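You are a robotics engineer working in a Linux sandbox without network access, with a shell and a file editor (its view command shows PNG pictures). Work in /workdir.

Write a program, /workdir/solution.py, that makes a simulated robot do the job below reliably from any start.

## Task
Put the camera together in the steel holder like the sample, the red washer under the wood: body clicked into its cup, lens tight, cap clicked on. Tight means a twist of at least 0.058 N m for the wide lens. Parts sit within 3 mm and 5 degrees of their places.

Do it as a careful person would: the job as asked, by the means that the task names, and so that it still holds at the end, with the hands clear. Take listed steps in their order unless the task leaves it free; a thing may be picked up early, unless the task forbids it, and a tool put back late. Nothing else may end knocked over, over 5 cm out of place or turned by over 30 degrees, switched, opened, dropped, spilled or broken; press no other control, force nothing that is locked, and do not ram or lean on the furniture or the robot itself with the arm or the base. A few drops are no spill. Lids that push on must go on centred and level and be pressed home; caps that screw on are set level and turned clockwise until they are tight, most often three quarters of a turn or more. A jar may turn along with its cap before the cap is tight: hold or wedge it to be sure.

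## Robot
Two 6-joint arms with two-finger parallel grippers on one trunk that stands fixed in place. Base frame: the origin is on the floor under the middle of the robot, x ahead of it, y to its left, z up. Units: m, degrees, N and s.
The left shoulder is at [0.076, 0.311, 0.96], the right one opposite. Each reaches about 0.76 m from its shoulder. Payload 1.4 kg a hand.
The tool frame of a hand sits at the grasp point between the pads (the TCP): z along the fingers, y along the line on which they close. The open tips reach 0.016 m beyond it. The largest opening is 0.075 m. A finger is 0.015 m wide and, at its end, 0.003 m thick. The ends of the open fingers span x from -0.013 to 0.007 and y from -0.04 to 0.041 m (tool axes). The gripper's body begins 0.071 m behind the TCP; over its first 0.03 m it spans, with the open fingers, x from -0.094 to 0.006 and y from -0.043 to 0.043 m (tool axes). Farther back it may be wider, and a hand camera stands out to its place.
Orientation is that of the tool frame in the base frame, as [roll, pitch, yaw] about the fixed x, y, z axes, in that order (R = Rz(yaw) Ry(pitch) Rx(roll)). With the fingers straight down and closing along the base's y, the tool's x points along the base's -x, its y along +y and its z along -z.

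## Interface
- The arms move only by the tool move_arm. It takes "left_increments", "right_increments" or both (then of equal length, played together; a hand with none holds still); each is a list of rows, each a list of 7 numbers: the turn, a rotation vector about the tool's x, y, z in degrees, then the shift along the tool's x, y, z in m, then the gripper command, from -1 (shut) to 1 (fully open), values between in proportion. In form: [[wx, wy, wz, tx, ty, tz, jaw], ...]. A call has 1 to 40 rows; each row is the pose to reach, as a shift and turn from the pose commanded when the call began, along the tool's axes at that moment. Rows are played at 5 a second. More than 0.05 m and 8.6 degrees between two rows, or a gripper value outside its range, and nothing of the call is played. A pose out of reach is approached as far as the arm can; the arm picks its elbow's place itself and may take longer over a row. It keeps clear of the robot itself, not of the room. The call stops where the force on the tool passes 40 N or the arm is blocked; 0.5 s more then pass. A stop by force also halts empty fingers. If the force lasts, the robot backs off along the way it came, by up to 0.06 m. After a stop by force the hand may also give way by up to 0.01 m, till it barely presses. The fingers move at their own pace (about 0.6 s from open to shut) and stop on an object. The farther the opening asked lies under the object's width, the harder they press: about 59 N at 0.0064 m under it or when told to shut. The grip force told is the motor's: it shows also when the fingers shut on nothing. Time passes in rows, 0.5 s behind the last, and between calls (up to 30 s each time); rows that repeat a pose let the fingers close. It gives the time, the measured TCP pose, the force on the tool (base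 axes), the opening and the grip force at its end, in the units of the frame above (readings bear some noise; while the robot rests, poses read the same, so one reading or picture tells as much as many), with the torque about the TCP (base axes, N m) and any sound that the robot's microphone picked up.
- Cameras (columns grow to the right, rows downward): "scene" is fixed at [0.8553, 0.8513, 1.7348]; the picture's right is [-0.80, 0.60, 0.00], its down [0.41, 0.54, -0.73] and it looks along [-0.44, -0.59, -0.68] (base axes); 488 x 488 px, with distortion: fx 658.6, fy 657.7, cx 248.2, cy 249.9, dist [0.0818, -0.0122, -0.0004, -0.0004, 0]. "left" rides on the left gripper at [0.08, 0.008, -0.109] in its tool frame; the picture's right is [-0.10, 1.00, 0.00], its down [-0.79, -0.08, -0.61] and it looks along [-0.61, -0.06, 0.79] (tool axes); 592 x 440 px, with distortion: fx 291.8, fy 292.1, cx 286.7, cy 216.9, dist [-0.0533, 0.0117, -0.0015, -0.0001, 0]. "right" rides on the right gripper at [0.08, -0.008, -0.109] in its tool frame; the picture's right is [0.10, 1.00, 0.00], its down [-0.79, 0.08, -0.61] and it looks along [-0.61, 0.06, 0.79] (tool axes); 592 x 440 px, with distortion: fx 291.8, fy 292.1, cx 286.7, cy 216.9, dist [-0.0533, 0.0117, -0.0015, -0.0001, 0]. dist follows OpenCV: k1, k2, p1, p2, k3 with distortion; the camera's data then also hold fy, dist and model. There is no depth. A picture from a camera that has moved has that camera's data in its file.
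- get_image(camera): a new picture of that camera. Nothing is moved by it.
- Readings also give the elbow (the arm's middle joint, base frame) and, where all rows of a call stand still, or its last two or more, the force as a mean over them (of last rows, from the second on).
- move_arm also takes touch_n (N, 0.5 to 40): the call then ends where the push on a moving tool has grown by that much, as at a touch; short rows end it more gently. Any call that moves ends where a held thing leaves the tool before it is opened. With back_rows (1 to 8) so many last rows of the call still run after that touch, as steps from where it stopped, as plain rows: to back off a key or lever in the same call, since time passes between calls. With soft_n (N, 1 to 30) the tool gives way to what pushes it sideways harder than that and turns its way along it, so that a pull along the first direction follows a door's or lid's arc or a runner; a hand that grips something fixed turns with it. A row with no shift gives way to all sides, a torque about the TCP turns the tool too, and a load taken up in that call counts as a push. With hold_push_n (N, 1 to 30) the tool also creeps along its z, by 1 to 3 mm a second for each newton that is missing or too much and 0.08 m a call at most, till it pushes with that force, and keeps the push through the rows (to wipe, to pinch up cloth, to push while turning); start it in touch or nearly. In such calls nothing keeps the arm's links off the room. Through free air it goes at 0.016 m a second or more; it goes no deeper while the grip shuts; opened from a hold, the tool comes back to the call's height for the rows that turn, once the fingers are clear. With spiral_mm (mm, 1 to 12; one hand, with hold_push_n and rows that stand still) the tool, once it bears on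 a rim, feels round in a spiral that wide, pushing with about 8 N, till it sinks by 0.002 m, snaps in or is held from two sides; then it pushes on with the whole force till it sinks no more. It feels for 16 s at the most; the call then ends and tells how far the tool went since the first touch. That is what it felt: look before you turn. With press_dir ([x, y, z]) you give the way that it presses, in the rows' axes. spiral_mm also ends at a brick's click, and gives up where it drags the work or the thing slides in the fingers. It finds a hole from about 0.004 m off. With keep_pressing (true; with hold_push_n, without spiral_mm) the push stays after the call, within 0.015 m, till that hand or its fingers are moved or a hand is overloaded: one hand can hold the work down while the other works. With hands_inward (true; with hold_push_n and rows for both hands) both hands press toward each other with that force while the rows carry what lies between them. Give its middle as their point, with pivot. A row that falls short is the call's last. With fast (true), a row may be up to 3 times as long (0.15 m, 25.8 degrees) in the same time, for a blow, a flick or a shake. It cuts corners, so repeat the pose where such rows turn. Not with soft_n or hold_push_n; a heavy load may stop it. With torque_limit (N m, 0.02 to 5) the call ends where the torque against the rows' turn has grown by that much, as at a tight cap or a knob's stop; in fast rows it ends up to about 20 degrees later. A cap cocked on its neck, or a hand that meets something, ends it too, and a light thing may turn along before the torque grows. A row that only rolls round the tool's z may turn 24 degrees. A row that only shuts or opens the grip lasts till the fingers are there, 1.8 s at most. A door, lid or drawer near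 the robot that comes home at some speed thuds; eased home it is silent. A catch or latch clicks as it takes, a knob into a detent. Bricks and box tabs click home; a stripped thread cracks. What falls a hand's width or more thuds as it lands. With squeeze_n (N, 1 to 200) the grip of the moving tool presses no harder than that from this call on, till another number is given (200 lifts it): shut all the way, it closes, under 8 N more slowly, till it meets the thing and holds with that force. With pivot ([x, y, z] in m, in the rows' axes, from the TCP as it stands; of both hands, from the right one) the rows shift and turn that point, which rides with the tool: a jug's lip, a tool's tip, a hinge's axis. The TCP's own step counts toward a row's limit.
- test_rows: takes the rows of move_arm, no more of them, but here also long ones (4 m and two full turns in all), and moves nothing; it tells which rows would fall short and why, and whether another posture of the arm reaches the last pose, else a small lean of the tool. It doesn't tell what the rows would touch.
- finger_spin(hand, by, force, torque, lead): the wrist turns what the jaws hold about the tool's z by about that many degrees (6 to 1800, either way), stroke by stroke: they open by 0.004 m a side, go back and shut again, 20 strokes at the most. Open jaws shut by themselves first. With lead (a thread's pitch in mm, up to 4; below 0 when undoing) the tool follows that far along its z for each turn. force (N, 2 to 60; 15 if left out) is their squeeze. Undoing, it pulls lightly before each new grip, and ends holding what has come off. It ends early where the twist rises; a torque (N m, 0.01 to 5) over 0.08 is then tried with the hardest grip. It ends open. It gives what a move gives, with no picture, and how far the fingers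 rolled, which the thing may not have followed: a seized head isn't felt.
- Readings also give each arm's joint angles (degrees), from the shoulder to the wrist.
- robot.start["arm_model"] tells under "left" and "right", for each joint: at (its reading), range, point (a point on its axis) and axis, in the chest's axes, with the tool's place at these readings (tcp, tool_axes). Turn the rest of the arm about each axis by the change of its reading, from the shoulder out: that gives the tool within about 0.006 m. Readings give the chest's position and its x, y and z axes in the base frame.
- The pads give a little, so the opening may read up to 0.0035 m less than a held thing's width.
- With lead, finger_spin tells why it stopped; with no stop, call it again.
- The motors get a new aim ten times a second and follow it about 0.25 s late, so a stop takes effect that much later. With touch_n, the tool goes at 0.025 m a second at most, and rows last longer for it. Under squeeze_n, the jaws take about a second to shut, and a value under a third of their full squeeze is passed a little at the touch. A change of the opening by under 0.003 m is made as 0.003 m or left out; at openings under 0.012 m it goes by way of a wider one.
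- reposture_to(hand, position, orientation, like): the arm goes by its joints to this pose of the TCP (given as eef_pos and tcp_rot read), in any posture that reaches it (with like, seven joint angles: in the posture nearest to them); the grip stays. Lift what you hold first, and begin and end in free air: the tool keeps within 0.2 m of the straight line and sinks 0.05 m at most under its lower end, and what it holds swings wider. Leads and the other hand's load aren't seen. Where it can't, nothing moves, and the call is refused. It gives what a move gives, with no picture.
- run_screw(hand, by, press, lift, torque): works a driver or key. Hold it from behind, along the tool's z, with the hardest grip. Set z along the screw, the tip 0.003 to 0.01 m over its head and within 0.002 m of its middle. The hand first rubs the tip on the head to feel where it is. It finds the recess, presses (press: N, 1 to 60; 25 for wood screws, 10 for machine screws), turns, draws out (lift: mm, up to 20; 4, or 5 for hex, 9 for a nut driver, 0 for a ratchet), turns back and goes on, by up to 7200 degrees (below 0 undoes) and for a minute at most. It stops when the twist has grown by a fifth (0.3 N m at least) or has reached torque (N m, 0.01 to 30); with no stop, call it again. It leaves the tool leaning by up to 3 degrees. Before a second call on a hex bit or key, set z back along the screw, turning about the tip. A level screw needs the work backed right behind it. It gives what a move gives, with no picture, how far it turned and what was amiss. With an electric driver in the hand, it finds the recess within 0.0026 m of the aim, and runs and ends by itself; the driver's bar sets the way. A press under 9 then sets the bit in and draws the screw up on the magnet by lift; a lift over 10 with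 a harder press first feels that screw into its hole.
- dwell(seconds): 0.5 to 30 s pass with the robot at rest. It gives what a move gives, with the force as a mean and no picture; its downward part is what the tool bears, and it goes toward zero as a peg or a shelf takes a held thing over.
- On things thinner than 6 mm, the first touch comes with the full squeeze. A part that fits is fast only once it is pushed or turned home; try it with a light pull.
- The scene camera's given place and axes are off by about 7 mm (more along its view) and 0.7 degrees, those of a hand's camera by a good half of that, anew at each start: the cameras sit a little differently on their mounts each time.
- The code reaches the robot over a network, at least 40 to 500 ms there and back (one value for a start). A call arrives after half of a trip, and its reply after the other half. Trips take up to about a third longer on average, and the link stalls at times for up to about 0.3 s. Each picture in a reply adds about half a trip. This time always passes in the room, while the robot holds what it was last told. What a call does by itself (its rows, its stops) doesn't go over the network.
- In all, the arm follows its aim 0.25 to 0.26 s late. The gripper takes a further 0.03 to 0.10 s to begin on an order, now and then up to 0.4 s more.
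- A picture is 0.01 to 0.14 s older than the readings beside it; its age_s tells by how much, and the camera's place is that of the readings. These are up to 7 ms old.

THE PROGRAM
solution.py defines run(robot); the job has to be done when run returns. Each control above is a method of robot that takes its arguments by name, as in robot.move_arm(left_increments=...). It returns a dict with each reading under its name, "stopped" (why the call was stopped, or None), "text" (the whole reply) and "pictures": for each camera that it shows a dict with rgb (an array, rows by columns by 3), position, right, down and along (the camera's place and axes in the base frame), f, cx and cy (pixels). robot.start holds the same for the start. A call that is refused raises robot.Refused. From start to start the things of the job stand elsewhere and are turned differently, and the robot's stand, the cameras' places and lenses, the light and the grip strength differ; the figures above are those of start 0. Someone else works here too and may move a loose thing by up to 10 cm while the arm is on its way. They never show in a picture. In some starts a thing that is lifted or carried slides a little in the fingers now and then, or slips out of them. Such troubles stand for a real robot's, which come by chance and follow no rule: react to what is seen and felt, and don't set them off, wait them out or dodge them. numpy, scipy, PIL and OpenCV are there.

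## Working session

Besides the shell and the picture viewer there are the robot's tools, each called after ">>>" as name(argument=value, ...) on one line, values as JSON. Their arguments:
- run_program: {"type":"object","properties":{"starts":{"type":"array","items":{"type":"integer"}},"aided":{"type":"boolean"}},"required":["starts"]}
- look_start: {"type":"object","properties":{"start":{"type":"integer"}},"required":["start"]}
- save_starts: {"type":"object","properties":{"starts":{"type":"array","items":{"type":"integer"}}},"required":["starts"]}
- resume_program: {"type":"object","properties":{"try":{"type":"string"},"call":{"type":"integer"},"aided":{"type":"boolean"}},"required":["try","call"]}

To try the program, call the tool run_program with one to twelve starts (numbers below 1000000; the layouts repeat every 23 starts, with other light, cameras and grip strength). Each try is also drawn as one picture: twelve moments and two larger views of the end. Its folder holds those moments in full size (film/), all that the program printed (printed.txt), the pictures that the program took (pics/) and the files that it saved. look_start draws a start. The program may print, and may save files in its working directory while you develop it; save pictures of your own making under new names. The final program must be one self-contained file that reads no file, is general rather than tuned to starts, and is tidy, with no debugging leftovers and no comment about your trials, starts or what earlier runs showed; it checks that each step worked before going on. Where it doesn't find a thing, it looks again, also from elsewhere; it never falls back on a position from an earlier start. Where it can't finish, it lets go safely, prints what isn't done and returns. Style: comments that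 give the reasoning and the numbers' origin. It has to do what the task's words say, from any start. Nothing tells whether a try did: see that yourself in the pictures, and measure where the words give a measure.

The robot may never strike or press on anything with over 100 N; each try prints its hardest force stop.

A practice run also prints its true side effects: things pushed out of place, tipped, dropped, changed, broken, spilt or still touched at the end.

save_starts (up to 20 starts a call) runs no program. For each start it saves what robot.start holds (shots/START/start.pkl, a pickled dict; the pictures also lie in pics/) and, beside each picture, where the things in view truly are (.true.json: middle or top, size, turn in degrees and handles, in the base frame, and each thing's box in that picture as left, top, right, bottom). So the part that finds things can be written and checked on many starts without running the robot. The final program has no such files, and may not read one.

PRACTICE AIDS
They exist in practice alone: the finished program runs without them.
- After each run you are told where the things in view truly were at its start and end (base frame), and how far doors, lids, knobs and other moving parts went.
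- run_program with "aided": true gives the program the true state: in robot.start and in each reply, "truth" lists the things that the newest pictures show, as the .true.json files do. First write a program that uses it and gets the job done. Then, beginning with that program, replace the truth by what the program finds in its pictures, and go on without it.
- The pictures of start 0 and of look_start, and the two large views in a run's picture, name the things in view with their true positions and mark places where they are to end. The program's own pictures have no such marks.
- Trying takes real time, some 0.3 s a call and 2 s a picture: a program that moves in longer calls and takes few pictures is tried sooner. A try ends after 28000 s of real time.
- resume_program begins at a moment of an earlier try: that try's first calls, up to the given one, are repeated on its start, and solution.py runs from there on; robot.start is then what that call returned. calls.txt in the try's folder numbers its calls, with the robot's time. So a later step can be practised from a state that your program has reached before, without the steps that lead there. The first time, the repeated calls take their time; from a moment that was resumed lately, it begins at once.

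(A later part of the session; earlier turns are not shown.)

```bash
cd /workdir; cat src/c_arm.py src/d_world.py
```

```text
# ---------------------------------------------------------------- the arms
# Joints here are: base turn, shoulder, elbow, wrist pitch, wrist swing, roll (degrees). Link sizes and ranges
# are those of robot.start["arm_model"]. The elbow's lower limit is raised to where the arm is straight.

SIDES = {"left": 1, "right": -1}
UPPER_ARM, FOREARM, WRIST_LINK = 0.264, np.array([0.245, 0, 0.06]), 0.074
TCP_FROM_WRIST = np.array([0.044, 0, 0.1663])
STRAIGHT_ELBOW = np.arctan2(FOREARM[2], FOREARM[0]) / DEG
JOINT_RANGE = np.array([(-110, 110), (-88, 118), (STRAIGHT_ELBOW, 175), (-88, 88), (-88, 88), (-118, 118)])
DOWN = np.diag([-1.0, 1, -1])
OPEN = 0.075


def spins(axis, degrees):
    """Rotation matrices about one coordinate axis, for any array of angles."""
    angle = np.asarray(degrees, float) * DEG
    out = np.zeros(angle.shape + (3, 3))
    i, j = (axis + 1) % 3, (axis + 2) % 3
    out[..., axis, axis] = 1
    out[..., i, i] = out[..., j, j] = np.cos(angle)
    out[..., j, i], out[..., i, j] = np.sin(angle), -np.sin(angle)
    return out


def leaning(towards, lean):
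    """Tool axes with the fingers lifted by lean from straight down towards a heading, closing level."""
    return spins(2, towards) @ spins(1, -np.asarray(lean)) @ DOWN


def chain(base, joints):
    """The tool's pose, and a point and the direction of each joint's axis, for any array of postures."""
    q1, q2, q3, q4, q5, q6 = np.moveaxis(np.asarray(joints, float), -1, 0)
    plane = spins(2, q1)
    shoulder = base + 0.02 * plane[..., 0]
    elbow = shoulder + UPPER_ARM * (plane @ spins(1, q2))[..., 2]
    wrist = elbow + plane @ spins(1, q2 + q3 - 90) @ FOREARM
    pitched = plane @ spins(1, q2 + q3 + q4 - 180)
    cross = wrist - WRIST_LINK * pitched[..., 2]
    axes = pitched @ spins(0, q5) @ spins(2, q6) @ DOWN
    points = np.stack([shoulder - 0.02 * plane[..., 0], shoulder, elbow, wrist, cross, cross], -2)
    lines = np.stack([plane[..., 2]] + 3 * [plane[..., 1]] + [pitched[..., 0], -axes[..., 2]], -2)
    return pose(cross + axes @ TCP_FROM_WRIST, axes), points, lines


def joint_rates(base, joints):
    """The tool's twist (6 rows) for one degree of each joint (6 columns)."""
    tool, points, lines = chain(base, joints)
    return np.vstack([np.cross(lines, tool[:3, 3] - points).T, lines.T]) * DEG


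def solve_joints(base, tools):
    """The elbow-up posture for any array of tool poses; a pose out of reach gives a straight elbow."""
    cross = tools[..., :3, 3] - tools[..., :3, :3] @ TCP_FROM_WRIST - base
    q1 = np.arctan2(cross[..., 1], cross[..., 0]) / DEG
    wrist = spins(2, -q1) @ tools[..., :3, :3] @ DOWN
    pitch = np.arctan2(wrist[..., 0, 2], wrist[..., 2, 2])
    out = np.hypot(cross[..., 0], cross[..., 1]) - 0.02 + WRIST_LINK * np.sin(pitch)
    up = cross[..., 2] + WRIST_LINK * np.cos(pitch)
    fore = np.linalg.norm(FOREARM)
    bend = np.arccos(np.clip((out ** 2 + up ** 2 - UPPER_ARM ** 2 - fore ** 2) / (2 * UPPER_ARM * fore), -1, 1))
    q2 = (np.arctan2(out, up) - np.arctan2(fore * np.sin(bend), UPPER_ARM + fore * np.cos(bend))) / DEG
    q3 = bend / DEG + STRAIGHT_ELBOW
    return np.stack([q1, q2, q3, pitch / DEG + 180 - q2 - q3, -np.arcsin(np.clip(wrist[..., 1, 2], -1, 1)) / DEG,
                     np.arctan2(wrist[..., 1, 0], wrist[..., 1, 1]) / DEG], -1)


def leeway(joints):
    """Degrees to the nearest joint limit. Near straight, the elbow's degrees buy little reach and count less."""
    room = np.minimum(joints - JOINT_RANGE[:, 0], JOINT_RANGE[:, 1] - joints)
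    room[..., 2] = 0.7 * (room[..., 2] - 14)
    return room.min(-1)


def strides(tools):
    """Shift (m) and turn (degrees) from each pose of a row of poses to the next."""
    turns = Rotation.from_matrix(tools[1:, :3, :3] @ tools[:-1, :3, :3].transpose(0, 2, 1)).magnitude() / DEG
    return np.linalg.norm(np.diff(tools[:, :3, 3], axis=0), axis=1), turns


class Arm:
    """Drives one arm in joint space. Friction keeps each joint at rest within a band round its command, so the
    command leads by the band's edge in the direction of travel; the edges are learnt from every move."""

    # Command less reading (degrees) at which a joint just moves down (first row) or up (second row).
    BAND = np.array([(-0.3, -1.2, -0.5, -0.45, -0.37, -0.4), (0.3, 0.8, 0.42, 0.35, 0.37, 0.4)])
    # N m per degree, from pressing on the table: 80 N m/rad at the three large joints, 14 at the wrist.
    STIFFNESS = np.array([80, 80, 80, 14, 14, 14]) * DEG
    # The base joint's gear has this much play (degrees) to either side, which its reading doesn't show.
    PLAY = 0.165

    def __init__(self, robot, side):
        self.robot, self.side = robot, side
        self.base = np.array(robot.start["chest position"]) + [0.06, 0.3 * SIDES[side], 0]
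        self.band, self.lag, self.joints = self.BAND.copy(), 0.0, None
        self.opening, self.load, self.sounds = OPEN, 0.0, ""
        self.take(robot.start)
        self.command, self.adrift = self.read, True

    def take(self, reply):
        side = self.side
        self.read = pose(reply[side + "_eef_pos"],
                         Rotation.from_euler("xyz", reply[side + "_tcp_rot"], degrees=True).as_matrix())
        # Angles are rounded to 0.1 degree and the TCP to 0.1 mm; together they fix the joints to about 0.02 degree.
        turn_, shoulder, _, elbow, pitch, swing, roll = reply[side + "_joint angles"]
        rough = np.array([-SIDES[side] * turn_, shoulder, elbow, pitch, SIDES[side] * (swing - 90), SIDES[side] * roll])
        weights = np.r_[np.full(3, 0.7 / MM), np.full(3, 0.7 / DEG)]
        rates = weights[:, None] * joint_rates(self.base, rough)
        error = weights * twist_between(chain(self.base, rough)[0], self.read)
        before, self.joints = self.joints, rough + np.linalg.solve(rates.T @ rates + np.eye(6), rates.T @ error)
        if before is not None:
            self.lag = np.clip(self.lag + self.joints[0] - before[0], -self.PLAY, self.PLAY)
        self.width, self.squeeze = reply[side + "_width"], reply[side + "_gripper_force"]
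        self.force = np.array(reply.get(side + "_mean force", reply[side + "_wrist_force"]))

    def send(self, poses, **options):
        """One call through the commanded poses. Gives the reason if it was stopped."""
        steps = inverse(self.command) @ poses
        jaw = np.full(len(steps), np.clip(2 * self.opening / OPEN - 1, -1, 1))
        rows = np.c_[turn_of(steps[:, :3, :3]) / DEG, steps[:, :3, 3], jaw].round(7)
        reply = self.robot.move_arm(**{self.side + "_increments": rows.tolist()}, **options)
        self.take(reply)
        self.sounds += " ".join(line for line in reply["text"].split("\n") if line.startswith("heard"))
        # After a stop the command is about the measured pose, but only a jump makes it exactly known again.
        self.command, self.adrift = (self.read, True) if reply["stopped"] else (poses[-1], self.adrift)
        return reply["stopped"]

    def play(self, postures, **options):
        """Where leads reverse, a step may be too long for one row (0.05 m, 8.6 degrees) and is divided."""
        postures = np.vstack([solve_joints(self.base, self.command), postures])
        shifts, turns = strides(chain(self.base, postures)[0])
        pieces = np.maximum(shifts / 0.047, turns / 8.2).astype(int) + 1
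        rows = [np.linspace(a, b, n + 1)[1:] for a, b, n in zip(postures, postures[1:], pieces)]
        return self.send(chain(self.base, np.vstack(rows))[0], **options)

    def jump(self, joints):
        """Goes to a posture by the robot's own means, which also fixes the command in absolute terms."""
        goal = chain(self.base, joints)[0]
        angles = Rotation.from_matrix(goal[:3, :3]).as_euler("xyz", degrees=True)
        self.take(self.robot.reposture_to(hand=self.side, position=goal[:3, 3].tolist(), orientation=angles.tolist()))
        self.command, self.adrift = goal, False

    def follow(self, way, pace, **options):
        """Moves through a list of postures, easing in and out, at most pace m a row (1 degree counts as 5 mm)."""
        way = np.vstack([self.joints, way])
        shifts, turns = strides(chain(self.base, way)[0])
        run = np.r_[0, np.cumsum(np.maximum(shifts, 5 * MM * turns) + 1e-7)]
        # A cosine profile peaks at 1.57 times its mean. Of a call's 40 rows, 30 are left for the way itself.
        count = int(np.ceil(1.57 * run[-1] / pace)) + 2
        marks = np.linspace(0, run[-1], count // 30 + 2)
        for start, end in zip(marks, marks[1:]):
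            share = (1 - np.cos(np.linspace(0, np.pi, count // (len(marks) - 1) + 2)[1:])) / 2
            part = np.stack([np.interp(start + (end - start) * share, run, column) for column in way.T], 1)
            stopped = self.lead_through(part, **options)
            if stopped:
                return stopped
        return None

    def lead_through(self, way, **options):
        steps = np.diff(np.vstack([self.joints, way]), axis=0)
        moving = np.abs(steps).sum(0) > 0.04
        # The first row takes up the slack, so that all joints set off together. Idle joints rest mid-band,
        # and so do all once they have arrived: there they neither creep nor lean on anything.
        steps, way = steps[[0, *range(len(way)), -1, -1, -1]], np.vstack([self.joints, way, way[[-1, -1, -1]]])
        leads = np.where(moving, np.where(steps > 0, self.band[1], self.band[0]), self.band.mean(0))
        leads[-1] = self.band.mean(0)
        stopped = self.play(way + leads + self.bend(self.load * UP), **options)
        self.missed = moving, (steps[-1] > 0).astype(int), way[-1] - self.joints
        return stopped

    def bend(self, force):
        """The lead at which the tool exerts a force (base axes)."""
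        return joint_rates(self.base, self.joints)[:3].T @ force / DEG / self.STIFFNESS

    def press(self, force):
        """Presses straight down, briefly: the soft joints need a lead of 8 mm a newton, and a lead of over 0.1 m
        that lasts is taken for a blocked arm."""
        rest = self.joints + self.band.mean(0)
        return self.play([rest + self.bend(-share * force * UP) for share in np.array([1, 2, 3, 3, 2, 1, 0, 0]) / 3])

    def learn_band(self):
        """After a move through free air, what a joint has missed its goal by is partly chance and partly an
        error in the band's edge. A change of load shifts both edges alike, so the other edge follows a little."""
        moving, upward, missed = self.missed
        for j in np.flatnonzero(moving):
            error = np.clip(missed[j], -0.5, 0.5)
            self.band[upward[j], j] += 0.3 * error
            self.band[1 - upward[j], j] += 0.1 * error

    def set_fingers(self, opening, **options):
        """Opens or shuts, and waits until the fingers are there or press on something."""
        self.opening = opening
        for _ in range(3):
            self.send(np.array([self.command] * 2), **options)
            if abs(self.width - opening) < 2 * MM or (self.squeeze > 2 and opening < self.width):
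                break


# ---------------------------------------------------------------- where everything is

def spread_of(shift, turn_degrees):
    """Covariance of a twist from its standard deviations in mm and degrees (one for all axes, or three)."""
    return np.diag(np.r_[np.ones(3) * shift * MM, np.ones(3) * turn_degrees * DEG] ** 2)


def about_point(rates, offset):
    """The same twists, taken about a point at offset from their origin."""
    return np.vstack([rates[:3] - cross_matrix(offset) @ rates[3:], rates[3:]])


class World:
    """One Kalman filter over the arms' errors, the cameras' mounts and the poses of all things. Each camera or
    thing hangs on a parent (None for the room), so that a part follows the hand or the holder that bears it."""

    # An arm's errors: six joint offsets and six passing joint errors (degrees), the wrist's droop when the hand
    # is level (degrees), a factor on the base joint's play, and a shift of the whole arm (m).
    ARM_MEAN = np.r_[0, -0.6, 0.3, 1.2, 0, 0, np.zeros(6), 0.8, 1, 0, 0, -2 * MM]
    PASSING = np.array([0.08, 0.1, 0.12, 0.2, 0.2, 0.2])
    ARM_SPREAD = np.r_[0.5, 0.8, 1.0, 2.7, 1.8, 2.0, PASSING, 0.3, 0.4, np.full(3, 4 * MM)]
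    # What one picture can't be trusted below, however many edge points agree: the shapes aren't exact.
    FLOOR = spread_of(0.15, 0.15)

    def __init__(self, robot, arms):
        self.robot, self.arms = robot, arms
        self.slot, size = {}, 0
        for name in [*arms, "scene", *(side + " camera" for side in arms), *SHAPES]:
            length = len(self.ARM_MEAN) if name in arms else 6
            self.slot[name], size = slice(size, size + length), size + length
        self.cov = np.zeros((size, size))
        self.state, self.parent, self.known_joints, self.whites = {}, {}, {}, {}
        for side, arm in arms.items():
            # The joint offsets leave the TCP about true in the rest posture, which ties the shift to them.
            tie = np.eye(len(self.ARM_MEAN))
            tie[-3:, :6] = -joint_rates(arm.base, [0, 5, 95, 80, 0, 0])[:3]
            self.state[side] = tie @ self.ARM_MEAN
            self.cov[self.slot[side], self.slot[side]] = tie * self.ARM_SPREAD ** 2 @ tie.T
            self.known_joints[side] = arm.joints
            mount = inverse(arm.read) @ Picture(robot.start["pictures"][side]).read
            self.put(side + " camera", side, mount, spread_of(4.5, 0.3), local=True)
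        self.put("scene", None, Picture(robot.start["pictures"]["scene"]).read, spread_of(8, 0.7))

    def put(self, name, parent, where, spread, local=False):
        """Starts a thing afresh at a pose; spread is its covariance on the parent, in the parent's axes."""
        self.state[name] = where if local else inverse(self.pose(parent)) @ where
        self.parent[name] = parent
        self.cov[self.slot[name]] = self.cov[:, self.slot[name]] = 0
        self.doubt(name, spread)

    def doubt(self, name, spread):
        self.cov[self.slot[name], self.slot[name]] += spread

    def forget(self, name):
        self.state.pop(name, None)

    def things(self):
        return [name for name in SHAPES if name in self.state]

    def built(self):
        """The parts that sit in the holder."""
        return [name for name in SEATS if name in self.state and self.parent[name] == BEARERS[name]]

    def scene(self, without=()):
        poses = {name: self.pose(name) for name in self.things() if name not in without}
        return [(name, solid, where @ solid.frame) for name, where in poses.items() for solid in SHAPES[name]]

    def joint_errors(self, side, joints):
        """The matrix that turns an arm's errors into true less read joint angles."""
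        mix = np.hstack([np.eye(6), np.eye(6), np.zeros((6, 5))])
        mix[3, 12] = -np.sin((joints[1:4].sum() - 180) * DEG) * np.cos(joints[4] * DEG)
        mix[0, 13] = -self.arms[side].lag
        return mix

    def tool(self, side, joints):
        """Where the tool truly is at these joint readings."""
        errors = self.state[side]
        return chain(self.arms[side].base + errors[-3:], joints + self.joint_errors(side, joints) @ errors)[0]

    def postures(self, side, tools):
        """The joint readings at which the tool truly has these poses."""
        errors = self.state[side]
        true = solve_joints(self.arms[side].base + errors[-3:], tools)
        joints = true - errors[:6] - errors[6:12]
        joints[..., 3] += errors[12] * np.sin((joints[..., 1:4].sum(-1) - 180) * DEG) * np.cos(joints[..., 4] * DEG)
        joints[..., 0] += errors[13] * self.arms[side].lag
        return joints

    def pose(self, name):
        if name is None:
            return np.eye(4)
        if name in self.arms:
            return self.tool(name, self.arms[name].joints)
        return self.pose(self.parent[name]) @ self.state[name]

    def rates(self, name):
        """The twist of a thing in the room for each of the filter's errors."""
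        out = np.zeros((6, len(self.cov)))
        if name in self.arms:
            arm = self.arms[name]
            mix = self.joint_errors(name, arm.joints)
            out[:, self.slot[name]] = joint_rates(arm.base, arm.joints + mix @ self.state[name]) @ mix
            out[:3, self.slot[name]][:, -3:] = np.eye(3)
        elif name is not None:
            axes = self.pose(self.parent[name])[:3, :3]
            out = about_point(self.rates(self.parent[name]), axes @ self.state[name][:3, 3])
            out[:, self.slot[name]] += np.kron(np.eye(2), axes)
        return out

    def relative_rates(self, name, other):
        return self.rates(name) - about_point(self.rates(other), self.pose(name)[:3, 3] - self.pose(other)[:3, 3])

    def corrected(self, state, errors):
        return {name: value + errors[self.slot[name]] if name in self.arms else twisted(value, errors[self.slot[name]])
                for name, value in state.items()}

    def catch_up(self, side):
        """The passing joint errors fade into new ones as the joints move, within some ten degrees."""
        moved = np.abs(self.arms[side].joints - self.known_joints[side])
        self.known_joints[side] = self.arms[side].joints
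        kept = np.exp(-(moved + 0.3 * moved.max()) / 10)
        rows = np.arange(len(self.cov))[self.slot[side]][6:12]
        self.state[side] = self.state[side] * np.r_[np.ones(6), kept, np.ones(5)]
        self.cov[rows] *= kept[:, None]
        self.cov[:, rows] *= kept
        self.cov[rows, rows] += (1 - kept ** 2) * self.PASSING ** 2

    def picture(self, camera, data=None):
        """A new picture of "scene", "left" or "right"; it may be fitted as long as that arm hasn't moved."""
        picture = Picture(data or self.robot.get_image(camera=camera)["pictures"][camera])
        picture.camera = camera + " camera" if camera in self.arms else camera
        if camera in self.arms:
            for side in self.arms:
                self.catch_up(side)
            self.hide_grippers(picture)
        return picture

    def hide_grippers(self, picture):
        back = inverse(self.pose(picture.camera))
        picture.hidden = np.maximum(*(gripper_mask(picture, back @ self.pose(side), arm.width, side == self.parent[picture.camera])
                                      for side, arm in self.arms.items()))

    def outline(self, picture, names):
        camera = self.pose(picture.camera)
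        if names[0] in self.arms:
            return FingerOutline(picture, camera, names[0], self.pose(names[0]), self.arms[names[0]].width)
        return Outline(picture, camera, self.scene(), names)

    def twist_rates(self, picture, outline, names):
        """Pixel shifts of the outline for the twists of the things against the camera: [point, axis, twist]."""
        rates = pixel_rates(picture, self.pose(picture.camera), outline.points)
        out = np.zeros((len(rates), 2, 6 * len(names)))
        for i, name in enumerate(names):
            own = outline.owner == name
            lever = outline.points[own] - self.pose(name)[:3, 3]
            out[own, :, 6 * i:6 * i + 6] = np.concatenate([rates[own], np.cross(lever[:, None], rates[own])], 2)
        return out

    def trial(self, picture, names, tries=3):
        """The best fit of some things' outlines to a picture, not yet adopted; None if they are out of sight."""
        outline = self.outline(picture, names)
        if len(outline.points) < 12:
            return None
        link = np.vstack([self.relative_rates(name, picture.camera) for name in names])
        spread = link @ self.cov @ link.T + np.kron(np.eye(len(names)), self.FLOOR)
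        starts, stride = likely_twists(picture, outline, self.twist_rates(picture, outline, names), spread, tries)
        if self.parent.get(names[0]) in self.arms:
            # A held part's distance shows only in its apparent size, which errs alike in picture after picture.
            ray = self.pose(names[0])[:3, 3] - self.pose(picture.camera)[:3, 3]
            spread[:3, :3] += np.outer(ray, ray) * (2 * MM / np.ptp(HULLS[names[0]], axis=0).max()) ** 2
        prior = np.linalg.inv(spread)
        gain = self.cov @ link.T @ prior
        kept, best = self.state, None
        for twist in starts:
            for sigma in [s for s in (6.0, 4.0, 2.5) if s < 1.3 * stride] + [1.5, 0.9, 0.7]:
                drawn = link @ gain @ twist
                self.state = self.corrected(kept, gain @ twist)
                outline = self.outline(picture, names)
                if len(outline.points) < 12:
                    break
                rates = np.einsum("ni,nim->nm", outline.normals, self.twist_rates(picture, outline, names))
                offsets, weights = outline.search(picture, int(2.5 * sigma + 1))
                for _ in range(3):
                    target, trust = matched(offsets, weights, rates @ (twist - drawn), sigma)
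                    # Neighbouring points err alike, so each counts with twice its own scatter.
                    weighted = rates.T * trust / (2 * sigma) ** 2
                    twist = np.linalg.solve(prior + weighted @ rates, weighted @ (target + rates @ drawn))
            else:
                score = trust.sum() / (len(trust) + 10) - 0.002 * twist @ prior @ twist
                if best is None or score > best.score:
                    learnt = spread - np.linalg.inv(prior + weighted @ rates)
                    best = SimpleNamespace(
                        score=score, state=self.corrected(kept, gain @ twist), cov=self.cov - gain @ learnt @ gain.T,
                        points={name: (outline.owner == name).sum() for name in names}, outline=outline, trust=trust,
                        support={name: trust[outline.owner == name].sum() / ((outline.owner == name).sum() + 3)
                                 for name in names})
        self.state = kept
        return best

    def adopt(self, fit):
        self.state, self.cov = fit.state, (fit.cov + fit.cov.T) / 2

    def fit(self, picture, names, least=0.3):
        """Fits things to a picture and adopts the result if enough of their outline lies on edges."""
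        fit = self.trial(picture, names)
        if fit is None or fit.score < least:
            return None
        self.adopt(fit)
        return fit
```

```bash
cd /workdir; cat src/e_find.py
```

```text
# ---------------------------------------------------------------- finding things

def find_board(world, picture):
    """Looks for the white board on the brown table, anywhere in front of the robot. True if it is found."""
    cell, corner = 4 * MM, np.array([0.1, -0.75])
    x, y = np.meshgrid(corner[0] + cell * np.arange(225), corner[1] + cell * np.arange(375), indexing="ij")
    local = carry(inverse(world.pose(picture.camera)), np.c_[x.ravel(), y.ravel(), np.full(x.size, BOARD_HEIGHT)])
    colour = picture.sample(picture.project(local).reshape(*x.shape, 2))
    # Red less blue, over brightness: about 0 on the board and 0.6 on the table.
    brown = np.clip(colour[..., 1] / (colour[..., 0] + 20) / 0.2 - 1.2, -1, 1) * picture.shows(local).reshape(x.shape)
    u, v = np.meshgrid(*2 * [cell * np.arange(-88, 89)], indexing="ij")
    seeds = []
    for yaw in range(-21, 22, 3):
        inside = np.abs(np.stack([u, v], -1) @ about_z(yaw)[:2, :2]) - SHAPES["board"][0].high[:2]
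        rim = np.sign(inside.max(-1)) * (np.abs(inside.max(-1)) < 16 * MM)
        match = cv2.matchTemplate(brown.astype(np.float32), rim.astype(np.float32), cv2.TM_CCORR)
        at = corner + cell * (np.array(np.unravel_index(match.argmax(), match.shape)) + 88)
        seeds.append((match.max(), pose([*at, BOARD_HEIGHT], about_z(yaw))))
    world.put("board", None, max(seeds, key=lambda seed: seed[0])[1], spread_of([20, 20, 1], [0.1, 0.1, 2.5]))
    for name, (x, y) in FIXTURES.items():
        world.put(name, "board", pose([x * MM, y * MM, 0]), spread_of([2, 2, 0.1], [0.05, 0.05, 1]), local=True)
    if world.fit(picture, ["board", *FIXTURES], 0.35):
        return True
    for name in ("board", *FIXTURES):
        world.forget(name)
    return False


# The paints' colours against the board's white, as logarithms of brightness, red over blue and green over both:
# mean and scatter of pixels sampled from hand and scene pictures under several lights.
TINTS = {"dark": [(-1.5, 0, -0.03), (0.38, 0.2, 0.1)], "white": [(-0.25, -0.02, 0), (0.33, 0.12, 0.05)],
         "table": [(-0.55, 0.64, 0.04), (0.3, 0.14, 0.045)], "wood": [(-1.1, 0.78, -0.045), (0.33, 0.15, 0.045)],
         "blue": [(-0.85, -1.15, -0.08), (0.5, 0.33, 0.12)], "red": [(-1.1, 1.4, -0.6), (0.5, 0.35, 0.2)],
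         "brass": [(-0.45, 1.2, 0.32), (0.6, 0.3, 0.13)]}
# Paints of known things that could pass for a part's paint, in the shade at least.
LOOKALIKES = {"dark": ("dark", "black", "steel"), "wood": ("wood", "pale"), "brass": ("brass", "pale"),
              "blue": ("blue",), "red": ("red",)}

# How far a first match may be off (mm, degrees), for a part that lies level and for one tipped over an edge.
LYING, TIPPED = spread_of([4, 4, 0.5], [1, 1, 10]), spread_of([4, 4, 2], [6, 6, 10])


def paint_shares(world, picture):
    """For each paint, how likely each pixel is to show it."""
    if picture.shares is None:
        camera, scene = world.pose(picture.camera), world.scene()
        points = carry(world.pose("board"), [(x, y, 0) for x in np.arange(-0.11, 0.12, 0.01) for y in np.arange(-0.28, 0.29, 0.01)])
        points = points[picture.shows(carry(inverse(camera), points))]
        bare = [scene[i][1].paint == "white" for i in cast(scene, camera[:3, 3], unit(points - camera[:3, 3]))[1]]
        if sum(bare) > 40 or picture.camera not in world.whites:
            u, v = np.round(picture.project(carry(inverse(camera), points[bare]))).astype(int).T
            colours = picture.rgb[v, u] if sum(bare) > 40 else picture.rgb.reshape(-1, 3)
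            world.whites[picture.camera] = np.median(colours[colours.sum(1) >= np.median(colours.sum(1))], axis=0)
        smooth = cv2.GaussianBlur(picture.rgb.astype(np.float32), (0, 0), 0.9)
        tint = (np.log((smooth + 8) / (world.whites[picture.camera] + 8)) @ OPPONENT.T).astype(np.float32)
        # Black holes count as dark, and glare as white.
        tint[..., 0] = np.clip(tint[..., 0], -1.6, 0)
        odds = {paint: np.exp(-0.5 * (((tint - np.float32(mean)) / np.float32(scatter)) ** 2).sum(2)) / float(np.prod(scatter))
                for paint, (mean, scatter) in TINTS.items()}
        total = sum(odds.values()) + 0.02
        picture.shares = {paint: value / total for paint, value in odds.items()}
    return picture.shares


def likeness(world, picture, name):
    """How well the colours bear out a part's pose: the share of its paint where it should show, less the share
    close around it. Also gives how much of the part is in sight, and how much of its surroundings."""
    camera, paint = world.pose(picture.camera), SHAPES[name][0].paint
    local = carry(inverse(camera) @ world.pose(name), HULLS[name])
    if not picture.shows(local).any() or local[:, 2].min() < 0.02:
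        return 0, 0, 0
    low, high = picture.project(local).min(0), picture.project(local).max(0)
    step = max(np.sqrt(np.prod(high - low)) / 36, 1)
    pixels = np.stack(np.meshgrid(*[np.arange(a - 5 * step, b + 5 * step, step) for a, b in zip(low, high)]), -1)
    local, shape, scene = picture.rays(pixels.reshape(-1, 2)), pixels.shape[:2], world.scene()
    rays, shown = local @ camera[:3, :3].T, picture.shows(local).reshape(shape)
    whole = (cast([entry for entry in scene if entry[0] == name], camera[:3, 3], rays)[1] >= 0).reshape(shape)
    first = cast(scene, camera[:3, 3], rays)[1].reshape(shape)
    seen = shown & (np.array([entry[0] for entry in scene] + [""])[first] == name)
    paints = np.array([entry[1].paint for entry in scene] + ["table"])[first]
    near, far = (cv2.dilate(whole.astype(np.uint8), np.ones((size, size), np.uint8)) > 0 for size in (3, 9))
    inside, around = seen & (paints != "steel"), shown & far & ~near & ~np.isin(paints, LOOKALIKES[paint])
    shares = paint_shares(world, picture)
    own = picture.sample(pixels, shares[paint])
    # Wood where the board should be gives away the wood's own hole, which looks much like the lens.
    odd = np.maximum(own, picture.sample(pixels, shares["wood"]) * (paints == "white"))
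    fit = own[inside].sum() / (inside.sum() + 3) - odd[around].sum() / (around.sum() + 3)
    return fit, seen.sum() / (whole.sum() + 1), shown[far & ~near].sum() / ((far & ~near).sum() + 1)


def judged(world, picture, name, tries=2):
    """A part's fit to a picture, not yet adopted, with the sum of what edges and colours say for it as its worth:
    1.2 to 1.7 for a part in plain view, and under 0.9 for most false matches."""
    fit, before = world.trial(picture, [name], tries), world.state
    if fit is None:
        return SimpleNamespace(worth=0, score=0, in_sight=0, framed=0)
    world.state = fit.state
    fit.colour, fit.in_sight, fit.framed = likeness(world, picture, name)
    fit.worth, world.state = fit.score + fit.colour, before
    return fit


def best_of(world, picture, name, parent, starts, whole):
    """Tries a part at some poses on a parent, each with its spread and a bonus, and gives the best match.
    With whole, a part that is cut off by the picture's edge or the gripper counts less: it could be any length."""
    best = SimpleNamespace(worth=0)
    for where, spread, bonus in starts:
        world.put(name, parent, where, spread, local=True)
        fit = judged(world, picture, name)
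        worth = fit.worth + bonus - whole * (2 * max(0.9 - fit.framed, 0) + max(0.7 - fit.in_sight, 0))
        if fit.score and worth > best.worth:
            best = SimpleNamespace(worth=worth, where=fit.state[name], spread=spread)
        world.forget(name)
    return best


def settled(name, where):
    """How a part that is set down level at where (board's frame) may come to rest: on the board, tipped over its
    edge or on the table beside it. Near the bounds between these, both ways are given."""
    hull, half, drop = carry(where, HULLS[name]), SHAPES["board"][0].high[:2], BOARD_HEIGHT - TABLE_HEIGHT
    axis = np.argmax(np.abs(hull[:, :2].mean(0)) - half)
    outward = np.eye(3)[axis] * np.sign(hull[:, axis].mean())
    beyond, edge = hull @ outward - half[axis], half[axis] * outward
    ways = [where] if beyond.mean() < 6 * MM else []
    if beyond.min() > -8 * MM:
        ways.append(shifted(where, -drop * UP))
    if beyond.mean() > -6 * MM and beyond.min() < 0:
        tips = [pose(edge, turn(np.cross(UP, outward) * angle * DEG)) @ pose(-edge) for angle in range(1, 31)]
        ways.append(next((tip for tip in tips if carry(tip, hull)[:, 2].min() < -drop), tips[-1]) @ where)
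    return ways


def guesses(world, picture, name):
    """Poses on the board (best first) at which a part's silhouette covers a patch of its paint."""
    paint, board = SHAPES[name][0].paint, world.pose("board")
    view = inverse(world.pose(picture.camera)) @ board
    eye = inverse(view)[:3, 3]

    def silhouette(canvas, point_sets, corner=0):
        for points in point_sets:
            if (carry(view, points)[:, 2] > 0.02).all():
                pixels = picture.project(carry(view, points)) - corner
                cv2.fillConvexPoly(canvas, cv2.convexHull(np.round(8 * pixels).astype(np.int32)), 1, shift=3)
        return canvas

    def spot(pixel, height):
        ray = picture.rays(pixel)[0] @ view[:3, :3]
        return eye + ray * (height - eye[2]) / min(ray[2], -0.05)

    known = [carry(inverse(board) @ frame, solid.hull) for _, solid, frame in world.scene([name]) if solid.paint in LOOKALIKES[paint]]
    blind = cv2.dilate(silhouette(picture.hidden.copy(), known), np.ones((5, 5), np.uint8)) > 0
    evidence = np.where(blind, 0, 2 * paint_shares(world, picture)[paint] - 1).astype(np.float32)
    patches = cv2.morphologyEx((evidence > 0).astype(np.uint8), cv2.MORPH_OPEN, np.ones((3, 3), np.uint8))
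    _, _, boxes, middles = cv2.connectedComponentsWithStats(patches)
    found, reach = [], np.linalg.norm(np.ptp(HULLS[name], axis=0))
    for (x, y, width, height, area), middle in zip(boxes[1:], middles[1:]):
        place = spot(middle, 10 * MM)
        scale = picture.focal[0] / np.linalg.norm(place - eye)
        # Parts lie on the board or, when moved or let fall, up to some 12 cm beside it.
        # From beyond 0.45 m the smaller ones are under 20 px wide, too few to tell how they lie.
        if (np.abs(place[:2]) > [0.25, 0.43]).any() or area < 0.04 * (reach * scale) ** 2 or np.linalg.norm(place - eye) > 0.45:
            continue
        size = int(reach * scale * 0.8) + 6
        window = np.pad(evidence, size)[y:y + height + 2 * size + 1, x:x + width + 2 * size + 1]
        for rest, cost in resting_poses(name):
            centre = carry(rest, HULLS[name]).mean(0)
            where = shifted(rest, spot(middle, centre[2]) - centre)
            inside = silhouette(np.zeros((2 * size + 1,) * 2, np.uint8),
                                [carry(where @ solid.frame, solid.hull) for solid in SHAPES[name]], middle - size)
            around = cv2.dilate(inside, np.ones((2 * int(3 * MM * scale) + 3,) * 2, np.uint8)) - inside
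            match = cv2.matchTemplate(window, np.float32(inside / (inside.sum() + 1) - around / (around.sum() + 1)), cv2.TM_CCORR)
            best = np.array(np.unravel_index(match.argmax(), match.shape))[::-1] + [x, y]
            found.append((match.max() / 2 - 0.02 * cost, shifted(rest, spot(best, centre[2]) - centre)))
    return [where for match, where in sorted(found, key=lambda f: -f[0]) if match > 0.25]


def best_match(world, picture, name):
    starts, tried = [], []
    for guess in guesses(world, picture, name):
        hull = carry(guess, HULLS[name])
        if len(tried) < 4 and all(np.linalg.norm(hull[:, None] - other, axis=2).min(1).max() > 9 * MM for other in tried):
            tried.append(hull)
            for where in settled(name, guess):
                level = where[2, :3] @ guess[2, :3] > 0.9999
                starts.append((where, LYING if level else TIPPED, 0.05 * level))
            # One view can't tell a ring on its post from one lying just behind it, which the post rules out.
            if name in POSTS and np.linalg.norm(guess[:2, 3] - np.array(POSTS[name]) * MM) < 25 * MM:
                starts.append((pose(np.array([*POSTS[name], POST_HEIGHT]) * MM), spread_of([1.5, 1.5, 0.5], [1, 1, 1]), 0.3))
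    return best_of(world, picture, name, "board", starts, whole=True)


def search(world, picture, names, least):
    """Looks for loose parts in a picture and adds those found to the world. The dark parts resemble each other,
    so the best match is always taken first, and its pixels are then spoken for."""
    missing, best = list(names), {}
    while missing:
        best.update({name: best_match(world, picture, name) for name in missing if name not in best})
        name = max(missing, key=lambda n: best[n].worth)
        if best[name].worth < least:
            return
        world.put(name, "board", best[name].where, best[name].spread, local=True)
        world.fit(picture, [name])
        missing.remove(name)
        best = {other: match for other, match in best.items()
                if name != "wood" and SHAPES[other][0].paint != SHAPES[name][0].paint}


def review(world, picture, names, least=1.15):
    """Corrects the loose parts that are in plain view, and looks anew for those that aren't where they were."""
    for name in [name for name in names if name in world.state]:
        if likeness(world, picture, name)[1] > 0.7:
            world.doubt(name, spread_of([1.5, 1.5, 0.2], [0.5, 0.5, 2]))
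            fit = judged(world, picture, name)
            if fit.worth > 0.9:
                world.adopt(fit)
            elif fit.worth < 0.7:
                world.forget(name)
    search(world, picture, [name for name in names if name not in world.state], least)


def cup_is_reversed(world, picture):
    """The cup's outline is the same both ways round, but its three white rings lie nearer to its closed end."""
    view = inverse(world.pose(picture.camera)) @ world.pose("cup")
    angles = (heading(inverse(view)[:3, 3]) + np.arange(-50, 51, 5)) * DEG
    heights, radius, length = np.arange(0, 35.6, 0.25), SHAPES["cup"][0].r, SHAPES["cup"][0].high[2] / MM
    points = carry(view, [(radius * np.cos(a), radius * np.sin(a), z * MM) for z in heights for a in angles])
    bright = np.log(picture.sample(picture.project(points).reshape(len(heights), -1, 2))[..., 0] + 8)
    ridge = bright - np.maximum(np.roll(bright, 7, 0), np.roll(bright, -7, 0))
    shown = picture.shows(points).reshape(ridge.shape)
    ridge = np.clip((ridge * shown).sum(1) / (shown.sum(1) + 1), 0, 0.1)
    same, other = (max(np.interp(rings + shift, heights, ridge).sum() for shift in np.arange(-1.5, 1.6, 0.25))
                   for rings in (CUP_RINGS, length - CUP_RINGS))
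    return other - same
```

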